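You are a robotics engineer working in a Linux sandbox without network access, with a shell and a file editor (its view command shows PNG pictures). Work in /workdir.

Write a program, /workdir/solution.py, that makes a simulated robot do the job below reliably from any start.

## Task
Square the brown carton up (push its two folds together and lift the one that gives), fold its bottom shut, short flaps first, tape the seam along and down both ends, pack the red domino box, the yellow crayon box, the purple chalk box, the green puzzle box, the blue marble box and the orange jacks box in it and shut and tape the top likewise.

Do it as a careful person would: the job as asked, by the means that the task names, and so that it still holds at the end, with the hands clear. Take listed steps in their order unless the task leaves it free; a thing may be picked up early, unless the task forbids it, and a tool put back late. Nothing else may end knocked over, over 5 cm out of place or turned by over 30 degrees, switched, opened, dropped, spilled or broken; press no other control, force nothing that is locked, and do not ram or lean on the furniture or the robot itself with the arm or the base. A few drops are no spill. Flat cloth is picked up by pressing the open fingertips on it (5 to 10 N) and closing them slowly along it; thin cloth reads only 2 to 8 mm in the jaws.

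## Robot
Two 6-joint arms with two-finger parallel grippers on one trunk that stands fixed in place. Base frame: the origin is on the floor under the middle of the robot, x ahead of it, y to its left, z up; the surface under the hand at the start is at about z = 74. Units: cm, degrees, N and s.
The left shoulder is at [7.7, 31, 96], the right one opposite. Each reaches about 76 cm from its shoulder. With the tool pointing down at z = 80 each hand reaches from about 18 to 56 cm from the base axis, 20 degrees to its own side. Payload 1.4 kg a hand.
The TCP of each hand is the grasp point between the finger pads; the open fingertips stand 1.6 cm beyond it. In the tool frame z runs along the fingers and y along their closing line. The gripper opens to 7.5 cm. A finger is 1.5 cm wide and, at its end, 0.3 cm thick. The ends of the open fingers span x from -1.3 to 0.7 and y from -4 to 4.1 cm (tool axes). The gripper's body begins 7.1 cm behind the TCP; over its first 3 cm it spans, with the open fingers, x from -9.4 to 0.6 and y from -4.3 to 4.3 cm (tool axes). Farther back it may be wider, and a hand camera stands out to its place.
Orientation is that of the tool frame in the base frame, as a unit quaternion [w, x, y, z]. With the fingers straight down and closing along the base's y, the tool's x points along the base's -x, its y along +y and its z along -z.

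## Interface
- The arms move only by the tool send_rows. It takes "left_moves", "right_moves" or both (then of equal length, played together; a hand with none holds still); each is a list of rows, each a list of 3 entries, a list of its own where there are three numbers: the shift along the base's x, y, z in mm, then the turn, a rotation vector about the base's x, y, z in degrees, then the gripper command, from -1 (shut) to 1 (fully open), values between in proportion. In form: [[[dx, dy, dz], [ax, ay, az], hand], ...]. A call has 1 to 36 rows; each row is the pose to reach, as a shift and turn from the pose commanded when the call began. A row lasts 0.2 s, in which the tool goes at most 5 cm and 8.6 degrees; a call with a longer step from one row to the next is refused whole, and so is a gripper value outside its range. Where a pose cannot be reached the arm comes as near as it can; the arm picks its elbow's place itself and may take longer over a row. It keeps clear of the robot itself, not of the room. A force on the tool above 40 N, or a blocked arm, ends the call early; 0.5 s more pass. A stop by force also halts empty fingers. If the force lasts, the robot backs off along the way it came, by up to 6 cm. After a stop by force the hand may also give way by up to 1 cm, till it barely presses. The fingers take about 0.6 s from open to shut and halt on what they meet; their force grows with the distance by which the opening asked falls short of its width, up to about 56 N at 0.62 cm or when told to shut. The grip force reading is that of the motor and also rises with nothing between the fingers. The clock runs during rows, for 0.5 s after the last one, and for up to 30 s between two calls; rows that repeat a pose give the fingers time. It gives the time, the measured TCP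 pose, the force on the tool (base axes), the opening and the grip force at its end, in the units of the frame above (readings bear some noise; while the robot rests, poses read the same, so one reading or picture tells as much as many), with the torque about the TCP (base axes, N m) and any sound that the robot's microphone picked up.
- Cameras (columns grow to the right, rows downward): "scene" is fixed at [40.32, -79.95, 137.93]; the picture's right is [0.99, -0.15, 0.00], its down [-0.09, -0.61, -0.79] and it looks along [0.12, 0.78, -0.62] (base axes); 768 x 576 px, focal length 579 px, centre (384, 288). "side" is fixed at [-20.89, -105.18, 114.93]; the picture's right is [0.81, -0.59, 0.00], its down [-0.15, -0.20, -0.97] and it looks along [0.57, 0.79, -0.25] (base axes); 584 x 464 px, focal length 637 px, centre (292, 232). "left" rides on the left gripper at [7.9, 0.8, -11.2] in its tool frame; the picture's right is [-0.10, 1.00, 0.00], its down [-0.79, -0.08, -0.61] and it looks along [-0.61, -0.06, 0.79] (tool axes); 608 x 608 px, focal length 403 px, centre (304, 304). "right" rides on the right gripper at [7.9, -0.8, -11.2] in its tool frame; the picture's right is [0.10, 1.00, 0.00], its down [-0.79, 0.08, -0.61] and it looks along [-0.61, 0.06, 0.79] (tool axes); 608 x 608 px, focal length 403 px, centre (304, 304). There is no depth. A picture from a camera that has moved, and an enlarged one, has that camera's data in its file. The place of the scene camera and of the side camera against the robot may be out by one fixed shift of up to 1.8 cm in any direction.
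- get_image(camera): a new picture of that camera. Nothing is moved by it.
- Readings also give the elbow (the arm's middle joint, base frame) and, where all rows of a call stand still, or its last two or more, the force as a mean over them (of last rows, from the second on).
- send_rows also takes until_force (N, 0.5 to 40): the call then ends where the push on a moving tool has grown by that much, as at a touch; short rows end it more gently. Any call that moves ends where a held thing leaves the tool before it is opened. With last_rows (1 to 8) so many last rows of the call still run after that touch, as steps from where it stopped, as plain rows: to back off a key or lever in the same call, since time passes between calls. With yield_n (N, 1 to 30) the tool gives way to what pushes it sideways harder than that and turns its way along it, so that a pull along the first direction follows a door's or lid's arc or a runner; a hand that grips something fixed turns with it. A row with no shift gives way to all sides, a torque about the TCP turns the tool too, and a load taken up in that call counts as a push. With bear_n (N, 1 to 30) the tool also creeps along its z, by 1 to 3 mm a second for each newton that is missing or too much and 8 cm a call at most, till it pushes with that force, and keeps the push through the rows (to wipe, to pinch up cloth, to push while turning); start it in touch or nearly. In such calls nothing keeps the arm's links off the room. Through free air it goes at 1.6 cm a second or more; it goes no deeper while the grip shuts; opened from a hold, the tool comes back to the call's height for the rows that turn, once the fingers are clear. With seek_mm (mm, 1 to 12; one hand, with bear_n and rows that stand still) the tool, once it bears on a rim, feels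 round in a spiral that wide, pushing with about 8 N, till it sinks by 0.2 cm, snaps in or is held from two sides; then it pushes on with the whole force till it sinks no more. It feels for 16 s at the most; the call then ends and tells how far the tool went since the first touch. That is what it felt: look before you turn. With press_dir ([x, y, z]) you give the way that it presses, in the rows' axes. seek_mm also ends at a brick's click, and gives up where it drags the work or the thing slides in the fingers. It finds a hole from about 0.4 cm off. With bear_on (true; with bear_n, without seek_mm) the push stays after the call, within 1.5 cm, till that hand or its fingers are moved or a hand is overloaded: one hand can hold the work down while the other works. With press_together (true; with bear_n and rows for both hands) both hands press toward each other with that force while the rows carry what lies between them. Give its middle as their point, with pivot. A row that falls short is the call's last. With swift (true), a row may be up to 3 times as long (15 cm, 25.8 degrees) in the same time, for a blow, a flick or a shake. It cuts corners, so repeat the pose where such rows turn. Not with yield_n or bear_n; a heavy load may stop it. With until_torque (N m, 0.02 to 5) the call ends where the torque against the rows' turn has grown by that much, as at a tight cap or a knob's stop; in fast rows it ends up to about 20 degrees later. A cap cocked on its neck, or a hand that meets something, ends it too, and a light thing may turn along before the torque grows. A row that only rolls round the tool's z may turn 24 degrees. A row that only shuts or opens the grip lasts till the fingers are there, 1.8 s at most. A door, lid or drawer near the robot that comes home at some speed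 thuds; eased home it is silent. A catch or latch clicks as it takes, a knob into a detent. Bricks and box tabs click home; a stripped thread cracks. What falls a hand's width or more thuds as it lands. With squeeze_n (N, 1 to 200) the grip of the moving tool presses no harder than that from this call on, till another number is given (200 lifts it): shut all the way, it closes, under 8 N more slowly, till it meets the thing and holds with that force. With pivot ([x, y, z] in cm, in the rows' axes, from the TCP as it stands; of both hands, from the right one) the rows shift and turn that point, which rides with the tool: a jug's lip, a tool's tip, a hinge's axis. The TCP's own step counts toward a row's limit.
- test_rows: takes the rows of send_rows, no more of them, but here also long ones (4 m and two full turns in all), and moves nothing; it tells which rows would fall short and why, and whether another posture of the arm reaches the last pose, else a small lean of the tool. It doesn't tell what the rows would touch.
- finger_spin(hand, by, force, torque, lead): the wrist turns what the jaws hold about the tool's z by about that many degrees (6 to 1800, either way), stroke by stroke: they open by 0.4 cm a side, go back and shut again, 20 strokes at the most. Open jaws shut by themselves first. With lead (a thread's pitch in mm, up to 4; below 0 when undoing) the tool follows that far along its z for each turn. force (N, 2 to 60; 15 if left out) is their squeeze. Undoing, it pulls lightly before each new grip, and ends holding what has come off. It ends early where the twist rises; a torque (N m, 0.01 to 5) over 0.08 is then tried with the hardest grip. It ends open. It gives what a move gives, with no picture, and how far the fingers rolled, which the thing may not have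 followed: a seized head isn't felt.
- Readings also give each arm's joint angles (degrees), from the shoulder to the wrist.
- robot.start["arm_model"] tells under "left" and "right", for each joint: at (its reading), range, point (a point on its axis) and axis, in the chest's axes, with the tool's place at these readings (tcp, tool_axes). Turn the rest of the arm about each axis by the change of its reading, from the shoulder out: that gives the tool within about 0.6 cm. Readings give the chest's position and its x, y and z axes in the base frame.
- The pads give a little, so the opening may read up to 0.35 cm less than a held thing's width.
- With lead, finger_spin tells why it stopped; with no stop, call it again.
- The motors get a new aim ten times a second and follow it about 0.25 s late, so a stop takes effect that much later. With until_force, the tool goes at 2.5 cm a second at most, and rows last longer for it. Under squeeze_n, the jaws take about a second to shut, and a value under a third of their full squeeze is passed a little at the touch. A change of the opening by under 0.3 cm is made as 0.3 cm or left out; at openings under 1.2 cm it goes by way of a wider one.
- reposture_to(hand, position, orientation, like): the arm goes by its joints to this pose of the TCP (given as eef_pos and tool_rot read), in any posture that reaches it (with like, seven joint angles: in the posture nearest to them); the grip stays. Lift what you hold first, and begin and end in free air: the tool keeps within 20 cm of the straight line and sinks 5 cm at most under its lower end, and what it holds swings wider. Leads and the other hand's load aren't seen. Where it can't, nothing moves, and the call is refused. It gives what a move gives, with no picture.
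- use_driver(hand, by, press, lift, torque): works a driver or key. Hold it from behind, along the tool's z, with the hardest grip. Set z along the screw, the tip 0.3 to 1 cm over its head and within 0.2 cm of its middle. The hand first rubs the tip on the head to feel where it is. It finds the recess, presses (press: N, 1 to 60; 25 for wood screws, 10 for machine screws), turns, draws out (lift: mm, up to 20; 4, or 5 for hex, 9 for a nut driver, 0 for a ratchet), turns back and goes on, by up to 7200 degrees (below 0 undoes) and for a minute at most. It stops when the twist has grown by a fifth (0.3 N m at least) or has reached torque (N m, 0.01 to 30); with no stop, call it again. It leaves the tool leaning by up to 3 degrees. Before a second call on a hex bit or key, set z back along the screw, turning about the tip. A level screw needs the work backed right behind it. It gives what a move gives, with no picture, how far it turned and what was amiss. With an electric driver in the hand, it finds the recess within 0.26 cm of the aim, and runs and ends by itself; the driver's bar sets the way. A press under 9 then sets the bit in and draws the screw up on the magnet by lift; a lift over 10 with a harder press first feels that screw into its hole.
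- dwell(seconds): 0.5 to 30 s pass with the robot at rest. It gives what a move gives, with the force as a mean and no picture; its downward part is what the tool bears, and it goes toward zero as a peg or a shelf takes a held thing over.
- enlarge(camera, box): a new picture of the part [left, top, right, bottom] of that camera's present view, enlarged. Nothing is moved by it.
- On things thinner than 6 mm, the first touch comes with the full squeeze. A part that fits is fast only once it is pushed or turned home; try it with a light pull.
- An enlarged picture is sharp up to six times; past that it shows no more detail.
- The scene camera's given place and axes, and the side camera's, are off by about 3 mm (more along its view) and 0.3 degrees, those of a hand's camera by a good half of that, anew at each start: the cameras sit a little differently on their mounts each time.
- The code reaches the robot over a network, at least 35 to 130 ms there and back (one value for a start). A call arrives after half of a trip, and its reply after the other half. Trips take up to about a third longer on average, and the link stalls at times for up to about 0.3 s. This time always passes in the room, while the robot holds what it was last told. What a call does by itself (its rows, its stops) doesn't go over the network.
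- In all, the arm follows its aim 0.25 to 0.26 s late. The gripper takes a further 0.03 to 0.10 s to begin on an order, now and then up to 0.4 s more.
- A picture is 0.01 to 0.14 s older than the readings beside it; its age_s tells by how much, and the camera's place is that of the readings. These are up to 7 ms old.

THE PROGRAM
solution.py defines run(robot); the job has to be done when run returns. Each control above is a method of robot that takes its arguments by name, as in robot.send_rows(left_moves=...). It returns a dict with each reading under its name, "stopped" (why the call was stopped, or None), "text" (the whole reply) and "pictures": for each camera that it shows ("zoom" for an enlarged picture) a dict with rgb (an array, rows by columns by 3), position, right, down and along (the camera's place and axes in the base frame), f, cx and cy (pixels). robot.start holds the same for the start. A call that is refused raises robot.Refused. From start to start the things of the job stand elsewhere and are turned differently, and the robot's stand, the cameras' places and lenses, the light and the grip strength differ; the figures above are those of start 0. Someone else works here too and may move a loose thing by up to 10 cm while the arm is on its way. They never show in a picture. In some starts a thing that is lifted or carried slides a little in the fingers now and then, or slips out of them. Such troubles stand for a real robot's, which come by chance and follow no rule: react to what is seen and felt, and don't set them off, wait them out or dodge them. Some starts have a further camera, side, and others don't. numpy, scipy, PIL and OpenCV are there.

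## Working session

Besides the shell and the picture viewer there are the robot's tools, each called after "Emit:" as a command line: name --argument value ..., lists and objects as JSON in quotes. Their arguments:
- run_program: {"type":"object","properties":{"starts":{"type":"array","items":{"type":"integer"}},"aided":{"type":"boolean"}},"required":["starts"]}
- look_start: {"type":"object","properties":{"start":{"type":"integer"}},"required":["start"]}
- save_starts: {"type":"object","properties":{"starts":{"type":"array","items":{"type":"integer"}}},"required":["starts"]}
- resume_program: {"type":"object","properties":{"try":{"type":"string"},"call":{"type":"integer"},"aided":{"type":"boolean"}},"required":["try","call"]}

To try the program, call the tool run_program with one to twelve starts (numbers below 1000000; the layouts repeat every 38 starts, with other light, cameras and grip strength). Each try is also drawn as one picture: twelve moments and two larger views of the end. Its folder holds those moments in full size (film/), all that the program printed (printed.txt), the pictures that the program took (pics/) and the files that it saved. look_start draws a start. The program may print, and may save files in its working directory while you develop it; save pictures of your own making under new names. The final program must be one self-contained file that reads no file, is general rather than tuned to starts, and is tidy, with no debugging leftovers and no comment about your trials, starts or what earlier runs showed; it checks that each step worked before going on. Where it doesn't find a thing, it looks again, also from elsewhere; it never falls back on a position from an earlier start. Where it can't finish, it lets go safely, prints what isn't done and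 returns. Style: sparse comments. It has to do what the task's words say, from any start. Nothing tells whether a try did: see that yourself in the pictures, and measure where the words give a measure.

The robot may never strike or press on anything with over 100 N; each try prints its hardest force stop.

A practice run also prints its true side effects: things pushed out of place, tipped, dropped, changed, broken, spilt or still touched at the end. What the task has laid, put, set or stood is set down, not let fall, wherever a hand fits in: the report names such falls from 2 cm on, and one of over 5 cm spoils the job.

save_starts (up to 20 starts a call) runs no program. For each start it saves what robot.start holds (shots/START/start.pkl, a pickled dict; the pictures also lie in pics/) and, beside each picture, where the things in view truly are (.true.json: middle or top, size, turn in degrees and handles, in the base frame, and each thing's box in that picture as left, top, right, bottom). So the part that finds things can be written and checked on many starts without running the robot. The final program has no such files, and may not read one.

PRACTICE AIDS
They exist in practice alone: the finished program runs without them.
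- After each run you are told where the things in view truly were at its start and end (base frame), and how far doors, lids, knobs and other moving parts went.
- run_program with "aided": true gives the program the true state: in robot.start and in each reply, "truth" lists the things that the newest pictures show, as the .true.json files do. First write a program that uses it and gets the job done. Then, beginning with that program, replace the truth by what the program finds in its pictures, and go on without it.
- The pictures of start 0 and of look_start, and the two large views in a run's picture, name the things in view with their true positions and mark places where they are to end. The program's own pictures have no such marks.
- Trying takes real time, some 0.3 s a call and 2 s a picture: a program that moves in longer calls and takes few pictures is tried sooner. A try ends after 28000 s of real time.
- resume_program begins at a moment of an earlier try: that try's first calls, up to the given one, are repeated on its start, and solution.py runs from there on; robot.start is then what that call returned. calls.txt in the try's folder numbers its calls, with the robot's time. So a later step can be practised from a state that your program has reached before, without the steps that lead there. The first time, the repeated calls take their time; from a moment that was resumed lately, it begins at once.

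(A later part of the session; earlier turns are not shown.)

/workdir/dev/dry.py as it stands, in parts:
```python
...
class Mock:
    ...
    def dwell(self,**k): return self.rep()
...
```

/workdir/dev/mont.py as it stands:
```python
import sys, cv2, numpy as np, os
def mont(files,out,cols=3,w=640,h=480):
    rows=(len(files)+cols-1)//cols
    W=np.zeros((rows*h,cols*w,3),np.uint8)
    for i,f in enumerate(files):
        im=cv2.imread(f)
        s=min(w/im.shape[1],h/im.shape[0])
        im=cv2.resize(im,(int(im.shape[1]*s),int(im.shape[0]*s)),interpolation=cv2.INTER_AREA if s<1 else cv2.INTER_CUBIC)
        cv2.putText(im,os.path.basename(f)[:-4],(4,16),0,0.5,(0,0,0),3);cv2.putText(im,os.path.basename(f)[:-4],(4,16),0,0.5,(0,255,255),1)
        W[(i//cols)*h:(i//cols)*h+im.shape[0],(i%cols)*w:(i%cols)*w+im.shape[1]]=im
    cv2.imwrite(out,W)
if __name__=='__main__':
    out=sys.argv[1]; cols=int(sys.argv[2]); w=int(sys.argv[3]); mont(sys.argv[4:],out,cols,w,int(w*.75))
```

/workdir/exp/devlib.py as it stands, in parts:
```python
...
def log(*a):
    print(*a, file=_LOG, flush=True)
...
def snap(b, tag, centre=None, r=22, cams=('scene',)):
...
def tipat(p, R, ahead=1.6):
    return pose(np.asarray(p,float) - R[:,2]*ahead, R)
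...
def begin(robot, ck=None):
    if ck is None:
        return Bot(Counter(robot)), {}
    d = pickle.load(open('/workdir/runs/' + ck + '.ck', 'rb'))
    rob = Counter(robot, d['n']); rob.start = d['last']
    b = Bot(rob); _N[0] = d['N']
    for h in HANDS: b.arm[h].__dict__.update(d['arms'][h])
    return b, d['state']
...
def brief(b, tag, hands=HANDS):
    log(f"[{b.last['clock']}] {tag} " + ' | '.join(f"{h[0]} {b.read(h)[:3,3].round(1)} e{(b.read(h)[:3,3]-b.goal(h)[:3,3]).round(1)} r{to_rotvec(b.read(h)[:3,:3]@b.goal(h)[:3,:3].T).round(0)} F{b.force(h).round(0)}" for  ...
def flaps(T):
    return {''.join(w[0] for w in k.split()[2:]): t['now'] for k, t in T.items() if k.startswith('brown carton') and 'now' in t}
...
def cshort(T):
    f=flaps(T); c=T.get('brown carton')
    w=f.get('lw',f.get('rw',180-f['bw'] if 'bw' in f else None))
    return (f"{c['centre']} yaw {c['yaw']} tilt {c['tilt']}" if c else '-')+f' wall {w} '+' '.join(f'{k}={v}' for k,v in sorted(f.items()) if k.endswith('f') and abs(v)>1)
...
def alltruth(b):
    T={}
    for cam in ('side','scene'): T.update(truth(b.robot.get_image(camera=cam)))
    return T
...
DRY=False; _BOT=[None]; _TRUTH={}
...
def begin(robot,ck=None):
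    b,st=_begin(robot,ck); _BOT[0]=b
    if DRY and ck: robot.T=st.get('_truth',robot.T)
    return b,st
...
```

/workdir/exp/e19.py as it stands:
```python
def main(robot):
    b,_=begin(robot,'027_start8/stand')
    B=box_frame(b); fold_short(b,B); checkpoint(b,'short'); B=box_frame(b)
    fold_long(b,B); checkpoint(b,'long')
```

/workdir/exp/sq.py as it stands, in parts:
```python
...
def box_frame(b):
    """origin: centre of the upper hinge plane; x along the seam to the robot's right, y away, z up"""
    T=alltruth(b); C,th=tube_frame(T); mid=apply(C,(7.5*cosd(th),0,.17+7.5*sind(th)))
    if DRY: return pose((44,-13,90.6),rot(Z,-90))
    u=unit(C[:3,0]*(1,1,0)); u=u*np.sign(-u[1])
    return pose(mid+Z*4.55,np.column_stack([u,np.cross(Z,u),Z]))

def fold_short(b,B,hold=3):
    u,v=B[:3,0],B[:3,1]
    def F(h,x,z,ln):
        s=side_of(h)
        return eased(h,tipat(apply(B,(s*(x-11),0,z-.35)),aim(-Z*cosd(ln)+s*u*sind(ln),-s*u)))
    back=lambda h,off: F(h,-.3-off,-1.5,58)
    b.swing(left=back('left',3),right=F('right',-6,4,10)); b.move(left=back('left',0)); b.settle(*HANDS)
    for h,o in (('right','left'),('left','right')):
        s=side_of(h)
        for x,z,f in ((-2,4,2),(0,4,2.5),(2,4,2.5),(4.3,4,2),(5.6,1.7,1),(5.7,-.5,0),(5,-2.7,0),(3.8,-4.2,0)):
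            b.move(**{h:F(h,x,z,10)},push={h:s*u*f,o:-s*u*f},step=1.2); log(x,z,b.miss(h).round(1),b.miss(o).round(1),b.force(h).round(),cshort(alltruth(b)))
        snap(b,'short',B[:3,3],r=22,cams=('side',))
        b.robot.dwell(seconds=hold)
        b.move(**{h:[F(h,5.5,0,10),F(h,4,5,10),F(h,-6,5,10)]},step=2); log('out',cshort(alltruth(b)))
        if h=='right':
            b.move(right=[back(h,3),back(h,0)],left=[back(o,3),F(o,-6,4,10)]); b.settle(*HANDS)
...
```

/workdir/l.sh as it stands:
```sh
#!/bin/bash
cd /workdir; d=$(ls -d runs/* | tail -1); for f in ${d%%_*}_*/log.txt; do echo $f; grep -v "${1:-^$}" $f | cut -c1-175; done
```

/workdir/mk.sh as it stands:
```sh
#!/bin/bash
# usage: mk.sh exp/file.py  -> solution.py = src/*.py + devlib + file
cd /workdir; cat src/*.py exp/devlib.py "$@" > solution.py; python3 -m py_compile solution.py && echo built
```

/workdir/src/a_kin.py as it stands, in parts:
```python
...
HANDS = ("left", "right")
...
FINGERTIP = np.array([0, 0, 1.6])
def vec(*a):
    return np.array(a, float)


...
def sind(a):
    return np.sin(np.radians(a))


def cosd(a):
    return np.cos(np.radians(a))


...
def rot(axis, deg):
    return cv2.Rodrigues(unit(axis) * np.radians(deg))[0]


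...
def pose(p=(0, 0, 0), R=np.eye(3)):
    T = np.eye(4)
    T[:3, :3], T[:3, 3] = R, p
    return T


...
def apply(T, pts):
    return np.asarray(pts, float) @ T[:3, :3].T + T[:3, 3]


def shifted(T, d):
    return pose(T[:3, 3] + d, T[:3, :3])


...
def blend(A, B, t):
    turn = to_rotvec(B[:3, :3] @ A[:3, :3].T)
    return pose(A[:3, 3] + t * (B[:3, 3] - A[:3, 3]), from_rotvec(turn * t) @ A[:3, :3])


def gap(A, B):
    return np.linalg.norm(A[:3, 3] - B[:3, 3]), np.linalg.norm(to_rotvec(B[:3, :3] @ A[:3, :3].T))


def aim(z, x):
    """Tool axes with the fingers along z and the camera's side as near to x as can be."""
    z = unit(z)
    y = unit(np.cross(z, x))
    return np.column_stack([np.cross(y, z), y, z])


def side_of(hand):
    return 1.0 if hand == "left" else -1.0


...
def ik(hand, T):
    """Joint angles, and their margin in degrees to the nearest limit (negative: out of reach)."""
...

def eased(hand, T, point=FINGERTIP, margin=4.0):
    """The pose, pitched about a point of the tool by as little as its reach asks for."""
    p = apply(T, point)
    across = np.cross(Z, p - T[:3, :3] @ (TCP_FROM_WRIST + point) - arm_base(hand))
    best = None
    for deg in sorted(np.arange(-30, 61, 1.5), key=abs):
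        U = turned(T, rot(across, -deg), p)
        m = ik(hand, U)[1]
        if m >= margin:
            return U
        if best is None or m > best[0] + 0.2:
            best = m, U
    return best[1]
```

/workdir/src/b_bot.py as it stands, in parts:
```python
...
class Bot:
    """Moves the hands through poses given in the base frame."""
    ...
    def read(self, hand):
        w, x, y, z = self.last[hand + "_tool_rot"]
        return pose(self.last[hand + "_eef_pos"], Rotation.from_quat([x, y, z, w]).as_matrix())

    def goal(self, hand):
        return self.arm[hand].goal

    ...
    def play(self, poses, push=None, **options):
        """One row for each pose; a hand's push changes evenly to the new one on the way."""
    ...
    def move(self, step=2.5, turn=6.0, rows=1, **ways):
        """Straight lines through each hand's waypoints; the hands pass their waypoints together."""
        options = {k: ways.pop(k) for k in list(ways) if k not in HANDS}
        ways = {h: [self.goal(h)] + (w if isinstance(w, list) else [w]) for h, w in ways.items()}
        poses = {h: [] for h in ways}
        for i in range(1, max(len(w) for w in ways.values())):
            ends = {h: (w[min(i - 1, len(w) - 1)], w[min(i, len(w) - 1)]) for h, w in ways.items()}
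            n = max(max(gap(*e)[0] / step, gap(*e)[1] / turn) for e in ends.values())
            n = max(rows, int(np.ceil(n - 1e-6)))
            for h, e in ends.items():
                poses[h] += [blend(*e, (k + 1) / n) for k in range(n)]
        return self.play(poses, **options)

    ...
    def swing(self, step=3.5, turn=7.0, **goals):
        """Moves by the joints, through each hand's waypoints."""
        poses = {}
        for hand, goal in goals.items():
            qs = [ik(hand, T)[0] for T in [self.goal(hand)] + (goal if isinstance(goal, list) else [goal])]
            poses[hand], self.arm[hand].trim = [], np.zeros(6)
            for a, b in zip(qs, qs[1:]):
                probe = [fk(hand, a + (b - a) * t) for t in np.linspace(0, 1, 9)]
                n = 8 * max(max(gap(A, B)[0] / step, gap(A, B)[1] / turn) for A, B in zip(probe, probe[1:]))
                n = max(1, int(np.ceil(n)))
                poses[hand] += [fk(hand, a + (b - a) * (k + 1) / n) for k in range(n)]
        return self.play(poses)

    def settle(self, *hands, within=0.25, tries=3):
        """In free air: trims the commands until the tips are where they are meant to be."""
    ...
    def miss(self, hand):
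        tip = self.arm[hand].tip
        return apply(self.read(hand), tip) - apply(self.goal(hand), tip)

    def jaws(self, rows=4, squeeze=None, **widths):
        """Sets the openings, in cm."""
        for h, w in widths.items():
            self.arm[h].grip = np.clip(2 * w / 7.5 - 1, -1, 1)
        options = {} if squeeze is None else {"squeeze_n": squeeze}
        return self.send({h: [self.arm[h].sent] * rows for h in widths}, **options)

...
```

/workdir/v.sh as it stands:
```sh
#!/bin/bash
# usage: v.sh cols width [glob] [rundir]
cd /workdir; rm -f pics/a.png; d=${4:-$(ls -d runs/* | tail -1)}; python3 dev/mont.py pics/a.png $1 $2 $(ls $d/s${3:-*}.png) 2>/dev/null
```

```bash
cd /workdir; ./l.sh 'TRUE [lfs]'; ./v.sh 3 500
```

```text
runs/029_start8/log.txt
-2 4 [ 0.   0.4 -0.2] [ 0.2 -0.1 -0. ] [-6. -4. -2.] [36.7, -12.4, 86.2] yaw -91.0 tilt 90 wall 90.3 rbf=7.7
0 4 [ 0.5 -0.3  0.1] [ 0.2  0.1 -0.2] [-6. -4. -1.] [37.0, -12.1, 86.4] yaw -90.0 tilt 90 wall 89.0 rbf=15.0
2 4 [ 0.4 -0.2  0. ] [ 0.4  0.3 -0.3] [-5. -6. -2.] [36.9, -11.8, 86.6] yaw -90.0 tilt 90 wall 89.0 rbf=27.4
4.3 4 [ 0.7 -1.1  0.3] [ 0.6  0.6 -0.4] [-6. -6.  0.] [37.3, -11.4, 86.1] yaw -87.0 tilt 90 wall 85.7 rbf=34.3
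5.6 1.7 [ 0.6 -0.9  1.3] [ 0.6  0.7 -0.4] [-0. -3.  8.] [37.2, -11.4, 86.1] yaw -87.0 tilt 90 wall 85.7 bbf=-1.9 rbf=55.2
5.7 -0.5 [ 0.5 -0.2  1.2] [ 0.7  0.7 -0.4] [ 1. -1.  6.] [37.4, -11.5, 86.1] yaw -88.0 tilt 90 wall 87.3 bbf=-1.6 rbf=83.0
5 -2.7 [ 0.6 -0.   0.9] [ 0.6  0.7 -0.4] [-0. -0.  7.] [37.4, -11.5, 86.1] yaw -88.0 tilt 90 wall 87.5 bbf=-1.5 rbf=120.1
3.8 -4.2 [0.5 0.  0.5] [ 0.6  0.7 -0.4] [0. 2. 4.] [37.3, -14.6, 86.1] yaw -87.0 tilt 90 wall 87.4 bbf=-1.5 rbf=125.9
out [37.2, -15.1, 86.1] yaw -87.0 tilt 90 wall 87.4 bbf=-1.5 rbf=73.2
-2 4 [-0.4  0.1  0.2] [-0.3  0.5  0.2] [-8.  6. -3.] [37.3, -11.7, 86.1] yaw -88.0 tilt 90 wall 87.2 bbf=-1.4 lbf=6.3 rbf=73.1
0 4 [-0.2  0.8  0.2] [-0.3  0.5  0.2] [ 6. -1.  3.] [37.3, -11.7, 86.1] yaw -89.0 tilt 90 wall 87.1 bbf=-1.4 lbf=15.4 rbf=73.1
2 4 [0.3 0.9 0.1] [-0.3  0.5  0.2] [-7. 10. -3.] [37.6, -11.4, 86.4] yaw -90.0 tilt 90 wall 87.0 bbf=-1.4 lbf=27.2 rbf=73.1
4.3 4 [0.3 2.7 0.1] [-0.3  0.5  0.2] [-1.  7.  3.] [37.6, -11.6, 86.1] yaw -89.0 tilt 90 wall 87.0 bbf=-1.4 lbf=30.0 rbf=73.1
5.6 1.7 [0.5 2.9 0.8] [-0.2  0.5  0.2] [1. 5. 6.] [37.6, -11.7, 86.1] yaw -89.0 tilt 90 wall 87.0 bbf=-1.4 lbf=56.5 rbf=73.1
5.7 -0.5 [0.4 2.6 2. ] [-0.3  0.4  0.2] [-0.  4.  7.] [37.5, -11.7, 86.1] yaw -89.0 tilt 90 wall 87.3 bbf=-1.4 lbf=77.1 rbf=73.1
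5 -2.7 [0.6 1.8 3.8] [-0.3  0.4  0.2] [-7.  6.  9.] [37.7, -11.7, 86.1] yaw -89.0 tilt 90 wall 87.3 bbf=-1.4 lbf=79.5 rbf=73.1
3.8 -4.2 [0.9 1.  3.7] [-0.3  0.4  0.2] [-4.  1. 10.] [37.7, -11.7, 86.1] yaw -89.0 tilt 90 wall 87.5 bbf=-1.4 ftf=-1.5 lbf=123.5 rbf=73.1
out [37.8, -9.6, 86.1] yaw -88.0 tilt 90 wall 87.4 bbf=-1.4 lbf=71.5 ltf=1.5 rbf=72.7
CHECKPOINT short call 151
held 0.32 [38.0, -10.7, 86.1] yaw -86.0 tilt 90 wall 89.8 bbf=4.2 btf=1.1 lbf=71.5 rbf=72.9
0 [38.1, -10.7, 86.1] yaw -87.0 tilt 90 wall 90.0 bbf=4.2 lbf=71.5 rbf=72.9
30 [39.9, -10.7, 86.2] yaw -88.0 tilt 89 wall 90.5 bbf=6.6 fbf=3.2 lbf=71.5 rbf=72.9
60 [41.1, -10.5, 86.1] yaw -90.0 tilt 88 wall 89.9 bbf=8.2 fbf=3.1 ftf=-1.9 lbf=71.5 rbf=72.8
88 [41.4, -10.2, 86.2] yaw -93.0 tilt 89 wall 89.8 bbf=8.7 fbf=8.1 ftf=-2.6 lbf=71.5 rbf=72.8
[149.5] pin l [40.9 -4.  91.9] e[-2.   0.2 -0.7] r[ 1.  4. -0.] F[-7.  1.  4.] | r [ 55.1 -16.1  96.5] e[ 2.1 -1.   0.1] r[-1. -4. -1.] F[-7. -2. -4.] 
20 [41.1, -9.7, 86.2] yaw -98.0 tilt 90 wall 90.0 bbf=7.9 fbf=8.8 lbf=71.4 rbf=73.0
45 [40.8, -9.7, 86.1] yaw -98.0 tilt 89 wall 90.0 bbf=8.2 fbf=8.9 lbf=71.5 rbf=73.0
70 [40.6, -9.6, 86.1] yaw -99.0 tilt 90 wall 90.0 bbf=8.5 fbf=8.9 ftf=1.8 lbf=71.6 rbf=73.0
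90 [40.6, -9.6, 86.1] yaw -99.0 tilt 90 wall 90.0 bbf=8.5 fbf=8.9 ftf=2.0 lbf=71.7 rbf=73.0
[159.0] pin l [40.7 -3.6 91.8] e[-2.2  0.5 -0.9] r[ 2.  5. -2.] F[-6.  3.  4.] | r [ 50.9 -16.3  94.8] e[ 5.7 -1.   2. ] r[ -0. -12.  -3.] F[ 8. -3.  6.] 
[170.7] hold l [45.4 -1.6 93.3] e[0.2 0.  0.8] r[-1.  0. -0.] F[-6.  9. 12.] | r [ 48.7 -18.9  93.7] e[ 3.6 -3.5  0.8] r[-6. -6. -8.] F[ 5. -7.  3.] 
END [49.4, -9.6, 85.5] yaw -160.0 tilt 70 wall 89.3 bbf=1.5 fbf=2.7 lbf=71.4 rbf=73.0
CHECKPOINT long call 207
```

View /workdir/pics/a.png

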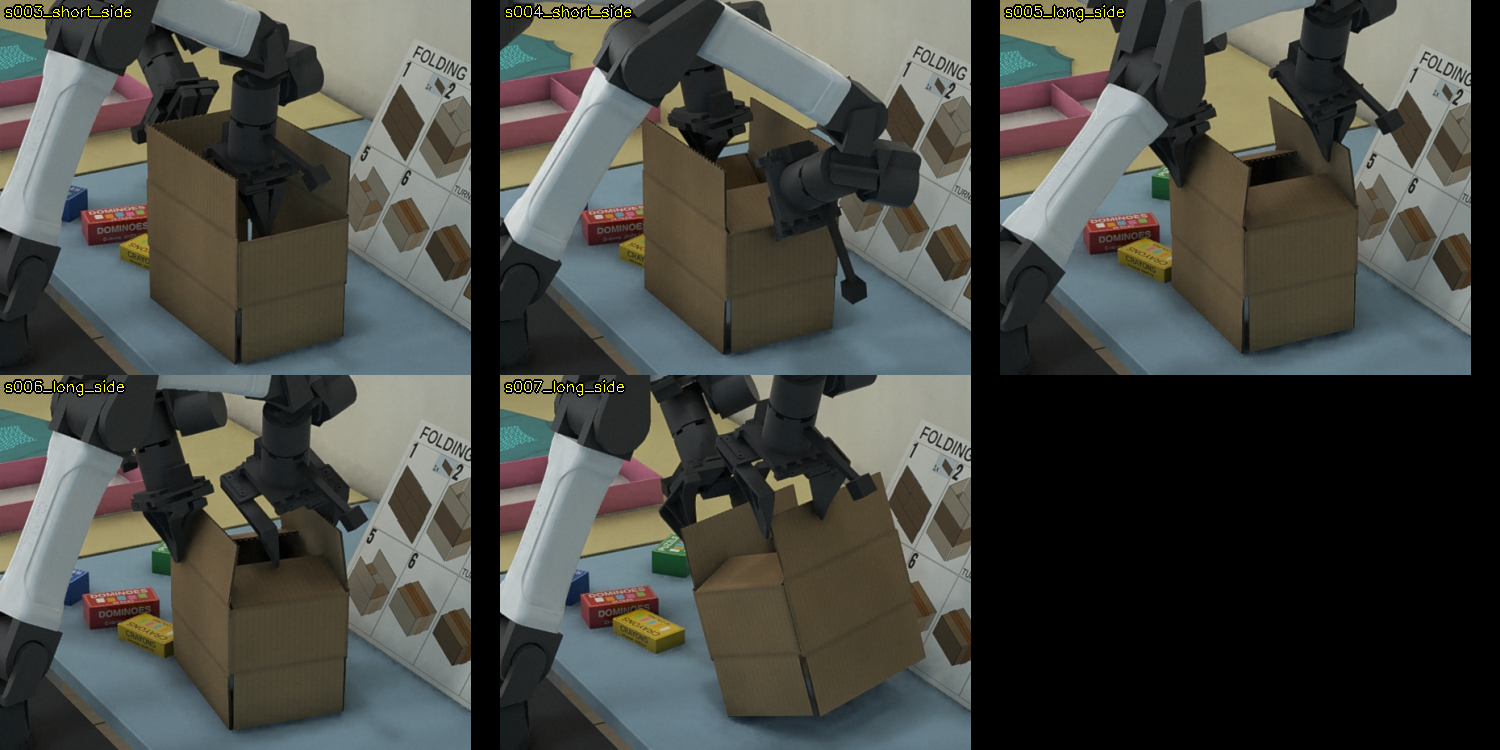

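```bash
cd /workdir; cat > exp/e20.py <<'E'
def main(robot):
    b,_=begin(robot,'029_start8/short'); B=box_frame(b); u,v=B[:3,0],B[:3,1]
    def F(a,r=5.6,h='right'):
        s=side_of(h); ln=np.interp(a,[90,135,170],[10,0,-25])
        return eased(h,tipat(apply(B,(s*(r*sind(a)+.4*cosd(a)*-1-11),0,r*cosd(a)+.4*sind(a)-.35)),aim(-Z*cosd(ln)+s*u*sind(ln),-s*u)))
    G=lambda z,x=-7: eased('left',tipat(apply(B,(x,-7.5,z)),aim(-Z+u*.8,-u)))
    b.move(left=shifted(b.goal('left'),Z*4),right=shifted(b.goal('right'),u*3+Z*5)); b.jaws(left=5); b.move(left=G(10,-11)); b.settle('left'); b.move(left=G(4)); b.jaws(left=0,squeeze=20,rows=6)
    b.move(right=shifted(F(60),Z*2)); b.settle('right')
    def ang(): return flaps(alltruth(b)).get('rbf')
    for top,hold in ((125,5),(125,15),(125,30),(140,3),(155,3),(170,3)):
        b.move(right=[F(a) for a in list(range(75,top,15))+[top]],step=1.5); a0=ang(); m=b.miss('right').round(1); b.robot.dwell(seconds=hold); a1=ang()
        if top>150: snap(b,'in',B[:3,3],r=22,cams=('scene',))
        b.move(right=[F(a) for a in range(top,59,-20)]+[F(55)],step=2); a2=ang(); b.robot.dwell(seconds=10)
        log(top,hold,a0,a1,'->',a2,ang(),m,b.miss('left').round(1))
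E
./mk.sh exp/sq.py exp/e20.py; python3 dev/dry.py 8
```

```text
built
  !! REACH left 2 3 [ 44.7    4.69 100.9 ] [ 35.  56.  14. 102.  82. -56.] -14.0
  !! REACH left 0 5 [ 43.06   3.55 101.09] [ 35.  43.  36.  89.  77. -55.] -1.0
```

Emit:
resume_program --try "029_start8" --call 151 --aided true

```text
start 8: the program ran to its end; ended at 127 s after 4 calls; force stops 0; side effects: none; picture: runs/030_start8/film.png
truly, at the start (base frame, cm): brown carton middle [43.2, -19.4, 74.2], turned -92.0 degrees; red domino box middle [41.5, 15.8, 75.7], turned -13.0 degrees; brown carton inside top [39.2, -19.3, 81.8], turned -92.0 degrees; yellow crayon box middle [42.1, 4.5, 75.1], turned 111.0 degrees; purple chalk box middle [69.0, 16.5, 75.3], turned -173.0 degrees; green puzzle box middle [57.2, 28.9, 75.8], turned 40.0 degrees; blue marble box middle [37.2, 27.4, 75.8], turned -57.0 degrees; orange jacks box middle [59.5, 2.6, 75.5], turned -144.0 degrees; brown carton left bottom flap middle [35.3, -15.7, 74.8], turned to 0.0 degrees (shut 90.0, open 0.0); brown carton front bottom flap middle [34.8, -19.1, 74.2], turned to 0.0 degrees (shut 90.0, open 0.0); brown carton left wall middle [43.3, -15.9, 74.8], turned to 2.0 degrees (shut 90.0, open 0.0); brown carton back bottom flap middle [34.3, -34.1, 75.1], turned to 0.0 degrees (shut 90.0, open 0.0); brown carton back wall middle [42.7, -34.4, 75.1], turned to 178.0 degrees (shut 90.0, open 0.0); brown carton left top flap middle [51.3, -16.2, 74.8], turned to 0.0 degrees (shut 90.0, open 0.0); brown carton front top flap middle [51.6, -19.7, 74.2], turned to 0.0 degrees (shut 90.0, open 0.0); brown carton right bottom flap middle [34.6, -37.7, 74.4], turned to -0.0 degrees (shut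 90.0, open 0.0)
truly, at the end (base frame, cm): brown carton middle [37.8, -9.6, 86.1], turned -88.0 degrees; red domino box middle [41.5, 15.8, 75.7], turned -13.0 degrees; yellow crayon box middle [42.2, 6.7, 75.1], turned 107.0 degrees; purple chalk box middle [69.0, 16.5, 75.3], turned -173.0 degrees; blue marble box middle [37.2, 27.4, 75.8], turned -57.0 degrees; orange jacks box middle [59.5, 2.6, 75.5], turned -144.0 degrees; brown carton right wall middle [45.8, -20.9, 86.1], turned to 87.4 degrees (shut 90.0, open 0.0); brown carton right bottom flap middle [45.8, -17.2, 91.5], turned to 72.7 degrees (shut 90.0, open 0.0); brown carton left bottom flap middle [45.1, -2.1, 91.5], turned to 71.5 degrees (shut 90.0, open 0.0); brown carton left wall middle [45.1, 1.5, 86.1], turned to 87.4 degrees (shut 90.0, open 0.0); brown carton right top flap middle [45.8, -20.9, 78.2], turned to 0.0 degrees (shut 90.0, open 0.0); brown carton front bottom flap middle [37.7, -9.6, 94.5], turned to -0.6 degrees (shut 90.0, open 0.0); brown carton back bottom flap middle [53.2, -9.8, 94.5], turned to -1.4 degrees (shut 90.0, open 0.0); brown carton back wall middle [53.1, -9.8, 86.1], turned to 92.6 degrees (shut 90.0, open 0.0); brown carton left top flap middle [45.1, 1.4, 78.2], turned to 1.5 degrees (shut 90.0, open 0.0); brown carton front top flap middle [37.7, -9.6, 77.8], turned to -0.9 degrees (shut 90.0, open 0.0)
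truly, parts that move: brown carton left bottom flap turns from 90 (shut) to 0 (open) degrees: 0 at the start, 0 to 124.3 on the way, 71.5 at the end; brown carton front bottom flap turns from 90 (shut) to 0 (open) degrees: 0 at the start, -0.6 to 0.1 on the way, -0.6 at the end; brown carton left wall turns from 90 (shut) to 0 (open) degrees: 2 at the start, 2 to 90.5 on the way, 87.4 at the end; brown carton back bottom flap turns from 90 (shut) to 0 (open) degrees: 0 at the start, -1.9 to 0 on the way, -1.4 at the end; brown carton back wall turns from 90 (shut) to 0 (open) degrees: 178 at the start, 89.5 to 178 on the way, 92.6 at the end; brown carton left top flap turns from 90 (shut) to 0 (open) degrees: 0 at the start, 0 to 1.5 on the way, 1.5 at the end; brown carton front top flap turns from 90 (shut) to 0 (open) degrees: 0 at the start, -0.9 to 0.3 on the way, -0.9 at the end; brown carton right bottom flap turns from 90 (shut) to 0 (open) degrees: -0 at the start, -0 to 126.2 on the way, 72.7 at the end
```

```bash
cd /workdir; ./l.sh 'TRUE [lfs]'; ./v.sh 3 500
```

```text
runs/030_start8/log.txt
  !! REACH left 2 3 [ 44.7    4.69 100.9 ] [ 35.  56.  14. 102.  82. -56.] -14.0
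ABORT Abort('reach') [('main', 562), ('move', 266), ('_checked', 440)]
  TRUE abort [37.8, -9.6, 86.1] yaw -88.0 tilt 90 wall 87.4 bbf=-1.4 lbf=71.5 ltf=1.5 rbf=72.7
```

View /workdir/pics/a.png

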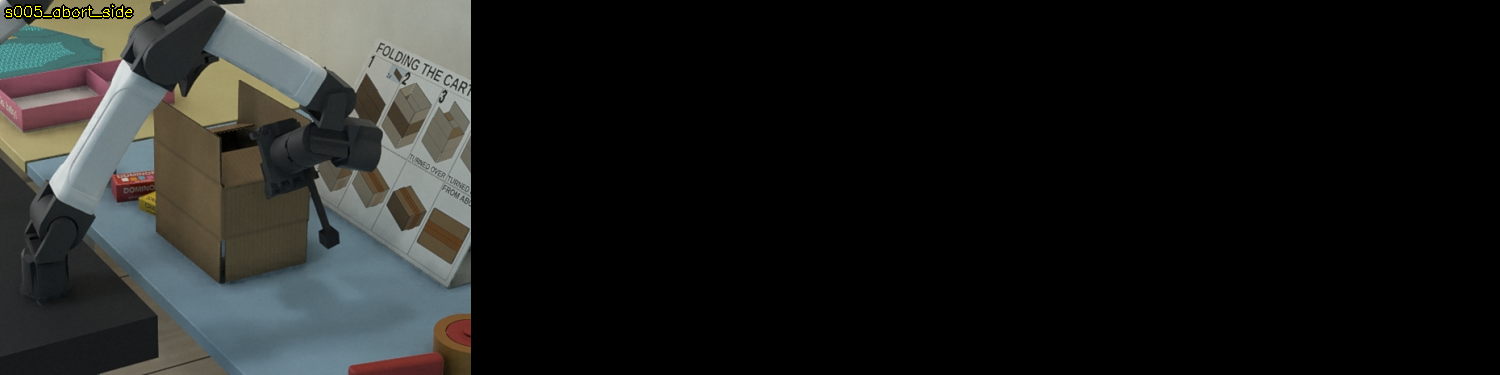

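```bash
cd /workdir; python3 - <<'E'
s=open('/workdir/src/b_bot.py').read()
s=s.replace("poses[h] += [blend(*e, (k + 1) / n) for k in range(n)]\n        return self.play(poses, **options)","poses[h] += [eased(h, blend(*e, (k + 1) / n), self.arm[h].tip) for k in range(n)]\n        return self.play(poses, **options)")
s=s.replace("qs = [ik(hand, T)[0] for T in [self.goal(hand)] + (goal if isinstance(goal, list) else [goal])]","way = [eased(hand, T, self.arm[hand].tip) for T in (goal if isinstance(goal, list) else [goal])]\n            qs = [ik(hand, T)[0] for T in [self.goal(hand)] + way]")
open('/workdir/src/b_bot.py','w').write(s)
s=open('/workdir/src/a_kin.py').read()
s=s.replace("def eased(hand, T, point=FINGERTIP, margin=4.0):","def eased(hand, T, point=FINGERTIP, margin=3.0):").replace("np.arange(-30, 61, 1.5)","np.arange(-30, 61.0)")
open('/workdir/src/a_kin.py','w').write(s)
s=open('/workdir/exp/devlib.py').read()
s+='''_eased=eased; _EASE=[0]
def eased(h,T,point=FINGERTIP,margin=3.0):
    U=_eased(h,T,point,margin); _EASE[0]=max(_EASE[0],gap(T,U)[1]); return U
_checked0=_checked
def _checked(self,poses,push=None,**o):
    if _EASE[0]>(12 if DRY else 25):
        import traceback; log('  !! eased',round(_EASE[0]),[(f.name,f.lineno) for f in traceback.extract_stack()][-3])
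    _EASE[0]=0
    return _checked0(self,poses,push,**o)
Bot.play=_checked
'''
open('/workdir/exp/devlib.py','w').write(s)
E
./mk.sh exp/sq.py exp/e20.py; python3 dev/dry.py 8
```

```text
built
dry ok
```

Emit:
resume_program --try "029_start8" --call 151 --aided true

```text
start 8: the program ran to its end; ended at 300 s after 86 calls; force stops 0; side effects: post carton front bottom is still touched; picture: runs/031_start8/film.png
truly, at the start (base frame, cm): brown carton middle [43.2, -19.4, 74.2], turned -92.0 degrees; red domino box middle [41.5, 15.8, 75.7], turned -13.0 degrees; brown carton inside top [39.2, -19.3, 81.8], turned -92.0 degrees; yellow crayon box middle [42.1, 4.5, 75.1], turned 111.0 degrees; purple chalk box middle [69.0, 16.5, 75.3], turned -173.0 degrees; green puzzle box middle [57.2, 28.9, 75.8], turned 40.0 degrees; blue marble box middle [37.2, 27.4, 75.8], turned -57.0 degrees; orange jacks box middle [59.5, 2.6, 75.5], turned -144.0 degrees; brown carton left bottom flap middle [35.3, -15.7, 74.8], turned to 0.0 degrees (shut 90.0, open 0.0); brown carton front bottom flap middle [34.8, -19.1, 74.2], turned to 0.0 degrees (shut 90.0, open 0.0); brown carton left wall middle [43.3, -15.9, 74.8], turned to 2.0 degrees (shut 90.0, open 0.0); brown carton back bottom flap middle [34.3, -34.1, 75.1], turned to 0.0 degrees (shut 90.0, open 0.0); brown carton back wall middle [42.7, -34.4, 75.1], turned to 178.0 degrees (shut 90.0, open 0.0); brown carton left top flap middle [51.3, -16.2, 74.8], turned to 0.0 degrees (shut 90.0, open 0.0); brown carton front top flap middle [51.6, -19.7, 74.2], turned to 0.0 degrees (shut 90.0, open 0.0); brown carton right bottom flap middle [34.6, -37.7, 74.4], turned to -0.0 degrees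 (shut 90.0, open 0.0)
truly, at the end (base frame, cm): brown carton middle [39.0, -9.9, 86.1], turned -85.0 degrees; red domino box middle [41.5, 15.8, 75.7], turned -13.0 degrees; brown carton inside top [46.7, -9.2, 90.1], turned -85.0 degrees; yellow crayon box middle [42.2, 7.1, 75.1], turned 106.0 degrees; purple chalk box middle [69.0, 16.5, 75.3], turned -173.0 degrees; green puzzle box middle [57.2, 28.9, 75.8], turned 40.0 degrees; blue marble box middle [37.2, 27.4, 75.8], turned -57.0 degrees; orange jacks box middle [59.5, 2.6, 75.5], turned -144.0 degrees; brown carton right bottom flap middle [47.5, -16.9, 89.8], turned to 97.5 degrees (shut 90.0, open 0.0); brown carton left bottom flap middle [45.9, -2.1, 91.1], turned to 77.9 degrees (shut 90.0, open 0.0); brown carton front bottom flap middle [39.1, -9.9, 94.5], turned to 1.6 degrees (shut 90.0, open 0.0); brown carton right wall middle [47.7, -20.6, 86.1], turned to 87.7 degrees (shut 90.0, open 0.0); brown carton left wall middle [45.7, 1.6, 86.1], turned to 87.7 degrees (shut 90.0, open 0.0); brown carton back bottom flap middle [54.5, -9.1, 94.5], turned to -1.3 degrees (shut 90.0, open 0.0); brown carton back wall middle [54.4, -9.1, 86.1], turned to 92.3 degrees (shut 90.0, open 0.0); brown carton right top flap middle [47.7, -20.6, 78.2], turned to 0.0 degrees (shut 90.0, open 0.0)
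truly, parts that move: brown carton left bottom flap turns from 90 (shut) to 0 (open) degrees: 0 at the start, 0 to 79.5 on the way, 77.9 at the end; brown carton front bottom flap turns from 90 (shut) to 0 (open) degrees: 0 at the start, -0.6 to 2.9 on the way, 1.6 at the end; brown carton left wall turns from 90 (shut) to 0 (open) degrees: 2 at the start, 2 to 90.6 on the way, 87.7 at the end; brown carton back bottom flap turns from 90 (shut) to 0 (open) degrees: 0 at the start, -4.7 to 0 on the way, -1.3 at the end; brown carton back wall turns from 90 (shut) to 0 (open) degrees: 178 at the start, 89.4 to 178 on the way, 92.3 at the end; brown carton left top flap turns from 90 (shut) to 0 (open) degrees: 0 at the start, 0 to 1.5 on the way, 1.4 at the end; brown carton front top flap turns from 90 (shut) to 0 (open) degrees: 0 at the start, -0.9 to 0 on the way, -0.7 at the end; brown carton right bottom flap turns from 90 (shut) to 0 (open) degrees: -0 at the start, -0 to 162.3 on the way, 97.5 at the end
```

```bash
cd /workdir; ./l.sh 'TRUE [lfs]'; ./v.sh 3 500
```

```text
runs/031_start8/log.txt
125 5 123.4 124.1 -> 73.4 73.4 [-0.3 -0.1  0.8] [ 0.2 -0.2 -0.5]
125 15 120.5 122.0 -> 73.4 73.4 [-0.5  0.2  0.8] [ 0.2 -0.2 -0.5]
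125 30 121.3 124.2 -> 73.6 73.6 [-0.1 -0.   0.8] [ 0.2 -0.2 -0.5]
140 3 135.7 135.7 -> 80.7 80.7 [0.1 0.3 1. ] [ 0.2 -0.3 -0.5]
  TRUE in [38.6, -9.8, 86.1] yaw -85.0 tilt 90 wall 88.1 bbf=-1.3 fbf=2.8 lbf=71.4 rbf=148.8
155 3 148.8 148.8 -> 89.1 89.1 [0.1 0.8 0.3] [ 0.2 -0.3 -0.5]
  TRUE in [39.1, -9.9, 86.2] yaw -84.0 tilt 90 wall 87.7 bbf=-4.4 fbf=1.5 lbf=79.5 rbf=162.3
170 3 162.1 162.3 -> 97.5 97.5 [0.4 0.9 0.9] [ 0.6 -0.4 -0.5]
```

View /workdir/pics/a.png

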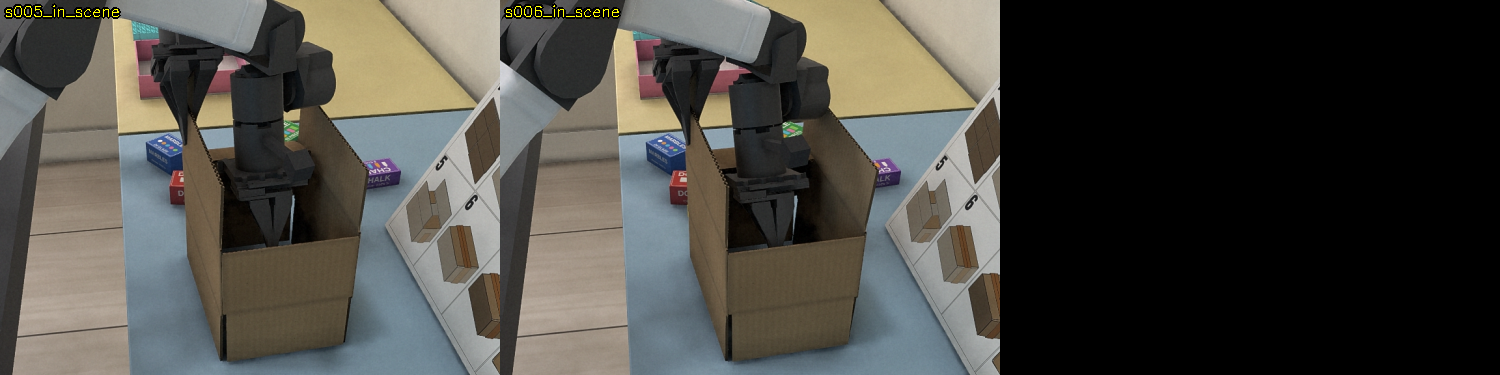

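```bash
cd /workdir; python3 - <<'E'
s=open('/workdir/exp/sq.py').read()
a=s.index('def fold_short')
s=s[:a]+'''def finger(p,R,opening=0.0,which=0):
    """tool pose with one fingertip (which=+1/-1 along tool y) at p"""
    return pose(np.asarray(p,float)-R@vec(0,which*opening/2,1.6),R)
def fold_short(b,B,top=120):
    u,v=B[:3,0],B[:3,1]
    def F(h,a,r=5.8,off=.5):
        s=side_of(h); d=s*u*sind(a)+Z*cosd(a); n=-s*u*cosd(a)+Z*sind(a); ln=np.interp(a,[0,45,90,135],[56,40,32,22])
        return tipat(apply(B,(-s*11,0,-.35))+d*r+n*off,aim(-Z*cosd(ln)+s*u*sind(ln),-s*u)),-n
    b.jaws(left=5,right=5)
    b.swing(**{h:F(h,0,off=3.5)[0] for h in HANDS}); b.settle(*HANDS); f=2.0
    b.move(**{h:F(h,0)[0] for h in HANDS})
    for a in list(range(12,top,16))+[top]:
        b.move(**{h:F(h,a)[0] for h in HANDS},push={h:f*F(h,a)[1] for h in HANDS},step=1)
        lag=[-b.miss(h)@F(h,a)[1] for h in HANDS]; log(a,round(f,1),np.round(lag,1),cshort(alltruth(b)))
        f=np.clip(f+1.5*np.mean(lag)+.3,1,8)
    snap(b,'short',B[:3,3],r=22,cams=('side',))
    b.move(**{h:[F(h,a)[0] for a in (90,60)] for h in HANDS},push={h:0*Z for h in HANDS},step=1.5)
    b.move(**{h:F(h,30,r=9,off=2)[0] for h in HANDS}); log('out',cshort(alltruth(b)))
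def fold_long(b,B):
    u,v=B[:3,0],B[:3,1]
    def S(h,y,z,w=7.5,x=6.2,p=22,ln=27):
        s=side_of(h); R=rot(u,p)@aim(-Z*cosd(ln)+s*u*sind(ln),-s*u)
        return finger(apply(B,(-s*x,y,z)),R,w,-np.sign(R[:,1]@v))
    b.jaws(left=7.5,right=7.5)
    b.move(**{h:S(h,2.6,6.5,p=8) for h in HANDS}); b.settle(*HANDS)
    b.move(**{h:S(h,2.6,2.5,p=12) for h in HANDS},step=1.2); log('in',cshort(alltruth(b)))
    b.move(**{h:S(h,2.2,-.7) for h in HANDS},push={h:-3*Z for h in HANDS},step=1.2); log('down',cshort(alltruth(b))); brief(b,'down')
    snap(b,'straddle',B[:3,3],r=22,cams=('scene',))
    for w in (6.5,5.5,4.5,3.5):
        for h in HANDS: b.arm[h].grip=2*w/7.5-1
        b.move(**{h:S(h,2.2,-.7,w,p=22+(7.5-w)*4) for h in HANDS},rows=3); log(w,cshort(alltruth(b)))
    snap(b,'pinch',B[:3,3],r=22,cams=('scene',)); brief(b,'pinch')
    b.move(**{h:S(h,2.2,5,3.5,p=30) for h in HANDS},push={h:0*Z for h in HANDS},step=1.2); b.move(**{h:S(h,2.2,9,3.5,x=9,p=30) for h in HANDS}); log('off',cshort(alltruth(b)))
'''
open('/workdir/exp/sq.py','w').write(s)
E
./mk.sh exp/sq.py exp/e19.py; python3 dev/dry.py 8
```

```text
built
dry ok
```

Emit:
resume_program --try "027_start8" --call 80 --aided true

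```text
start 8: the program ran to its end; ended at 118 s after 72 calls; force stops 0; side effects: none; picture: runs/032_start8/film.png
truly, at the start (base frame, cm): brown carton middle [43.2, -19.4, 74.2], turned -92.0 degrees; red domino box middle [41.5, 15.8, 75.7], turned -13.0 degrees; brown carton inside top [39.2, -19.3, 81.8], turned -92.0 degrees; yellow crayon box middle [42.1, 4.5, 75.1], turned 111.0 degrees; purple chalk box middle [69.0, 16.5, 75.3], turned -173.0 degrees; green puzzle box middle [57.2, 28.9, 75.8], turned 40.0 degrees; blue marble box middle [37.2, 27.4, 75.8], turned -57.0 degrees; orange jacks box middle [59.5, 2.6, 75.5], turned -144.0 degrees; brown carton left bottom flap middle [35.3, -15.7, 74.8], turned to 0.0 degrees (shut 90.0, open 0.0); brown carton front bottom flap middle [34.8, -19.1, 74.2], turned to 0.0 degrees (shut 90.0, open 0.0); brown carton left wall middle [43.3, -15.9, 74.8], turned to 2.0 degrees (shut 90.0, open 0.0); brown carton back bottom flap middle [34.3, -34.1, 75.1], turned to 0.0 degrees (shut 90.0, open 0.0); brown carton back wall middle [42.7, -34.4, 75.1], turned to 178.0 degrees (shut 90.0, open 0.0); brown carton left top flap middle [51.3, -16.2, 74.8], turned to 0.0 degrees (shut 90.0, open 0.0); brown carton front top flap middle [51.6, -19.7, 74.2], turned to 0.0 degrees (shut 90.0, open 0.0); brown carton right bottom flap middle [34.6, -37.7, 74.4], turned to -0.0 degrees (shut 90.0, open 0.0)
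truly, at the end (base frame, cm): brown carton middle [38.0, -11.9, 86.1], turned -86.0 degrees; red domino box middle [41.5, 15.8, 75.7], turned -13.0 degrees; brown carton inside top [45.6, -11.4, 90.1], turned -86.0 degrees; yellow crayon box middle [42.1, 4.9, 75.1], turned 110.0 degrees; purple chalk box middle [69.0, 16.5, 75.3], turned -173.0 degrees; green puzzle box middle [57.2, 28.9, 75.8], turned 40.0 degrees; blue marble box middle [37.2, 27.4, 75.8], turned -57.0 degrees; orange jacks box middle [59.5, 2.6, 75.5], turned -144.0 degrees; brown carton left bottom flap middle [45.1, -3.9, 91.2], turned to 76.5 degrees (shut 90.0, open 0.0); brown carton right bottom flap middle [46.1, -19.0, 91.7], turned to 68.2 degrees (shut 90.0, open 0.0); brown carton back bottom flap middle [53.4, -10.9, 94.5], turned to -1.4 degrees (shut 90.0, open 0.0); brown carton front bottom flap middle [37.9, -11.9, 94.5], turned to -1.3 degrees (shut 90.0, open 0.0); brown carton left wall middle [44.9, -0.2, 86.1], turned to 89.8 degrees (shut 90.0, open 0.0); brown carton right wall middle [46.4, -22.6, 86.1], turned to 89.8 degrees (shut 90.0, open 0.0); brown carton back wall middle [53.3, -10.9, 86.1], turned to 90.2 degrees (shut 90.0, open 0.0); brown carton left top flap middle [44.9, -0.2, 78.2], turned to 0.1 degrees (shut 90.0, open 0.0)
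truly, parts that move: brown carton left bottom flap turns from 90 (shut) to 0 (open) degrees: 0 at the start, 0 to 139.7 on the way, 76.5 at the end; brown carton front bottom flap turns from 90 (shut) to 0 (open) degrees: 0 at the start, -6.2 to 0.1 on the way, -1.3 at the end; brown carton left wall turns from 90 (shut) to 0 (open) degrees: 2 at the start, 2 to 90.5 on the way, 89.8 at the end; brown carton back bottom flap turns from 90 (shut) to 0 (open) degrees: 0 at the start, -1.4 to 0 on the way, -1.4 at the end; brown carton back wall turns from 90 (shut) to 0 (open) degrees: 178 at the start, 89.5 to 178 on the way, 90.2 at the end; brown carton left top flap turns from 90 (shut) to 0 (open) degrees: 0 at the start, 0 to 0.1 on the way, 0.1 at the end; brown carton front top flap turns from 90 (shut) to 0 (open) degrees: 0 at the start, 0 to 0.6 on the way, 0.6 at the end; brown carton right bottom flap turns from 90 (shut) to 0 (open) degrees: -0 at the start, -0 to 129.8 on the way, 68.2 at the end
```

```bash
cd /workdir; ./l.sh 'TRUE [lfsp]'; ./v.sh 3 500
```

```text
runs/032_start8/log.txt
12 2.0 [0.  0.3] [36.7, -12.4, 86.1] yaw -91.0 tilt 90 wall 90.4 lbf=8.2 rbf=8.2
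28 2.5 [0.5 0.6] [36.7, -12.4, 86.1] yaw -91.0 tilt 90 wall 90.4 lbf=17.8 rbf=19.2
44 3.7 [0.3 0.2] [36.7, -12.4, 86.1] yaw -91.0 tilt 90 wall 89.8 lbf=35.7 rbf=39.3
60 4.3 [0.2 0. ] [36.7, -12.4, 86.1] yaw -91.0 tilt 90 wall 89.5 lbf=53.8 rbf=55.7
76 4.8 [ 0.7 -0.3] [36.7, -12.4, 86.1] yaw -91.0 tilt 90 wall 89.5 lbf=67.6 rbf=80.3
92 5.4 [ 0.1 -0.7] [36.7, -12.4, 86.1] yaw -91.0 tilt 90 wall 89.5 lbf=106.8 rbf=102.0
108 5.3 [-1.2 -1. ] [36.7, -12.4, 86.1] yaw -91.0 tilt 90 wall 89.6 lbf=135.9 rbf=119.1
120 3.9 [-0.6 -0.7] [36.7, -12.4, 86.1] yaw -91.0 tilt 90 wall 89.6 lbf=139.4 rbf=127.9
out [36.8, -12.5, 86.1] yaw -90.0 tilt 90 wall 89.5 lbf=76.5 rbf=68.2
CHECKPOINT short call 118
in [40.1, -12.1, 86.1] yaw -90.0 tilt 90 wall 88.7 lbf=76.3 rbf=68.1
down [39.5, -11.9, 86.1] yaw -89.0 tilt 90 wall 87.9 bbf=-1.4 lbf=117.0 rbf=105.1
[108.4] down l [49.1 -5.6 92.4] e[-0.5  0.  -0.3] r[ 0.  1. -1.] F[ 4. -4.  3.] | r [ 49.2 -19.6  92.6] e[-0.4 -0.1 -0.1] r[-0.  1. -0.] F[ 5. -0.  2.] 
6.5 [39.6, -11.9, 86.1] yaw -88.0 tilt 90 wall 87.5 bbf=-1.4 fbf=-1.1 lbf=121.1 rbf=102.5
5.5 [39.5, -11.9, 86.1] yaw -88.0 tilt 90 wall 87.7 bbf=-1.4 fbf=-3.9 lbf=120.7 rbf=98.4
4.5 [39.3, -11.9, 86.1] yaw -88.0 tilt 90 wall 88.1 bbf=-1.4 fbf=-5.5 lbf=121.8 rbf=94.4
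3.5 [38.7, -11.9, 86.1] yaw -87.0 tilt 89 wall 88.7 bbf=-1.4 fbf=-6.2 lbf=120.7 rbf=94.1
[114.6] pinch l [47.  -5.7 92.1] e[-0.2 -0.  -0.1] r[-0.  1.  0.] F[ 7. -5.  3.] | r [ 47.6 -19.6  93. ] e[ 0.4 -0.1  0.8] r[ 1. -1. -1.] F[ 4. -1.  5.] 
off [38.0, -11.9, 86.1] yaw -86.0 tilt 90 wall 89.8 bbf=-1.4 fbf=-1.3 lbf=76.5 rbf=68.2
CHECKPOINT long call 152
```

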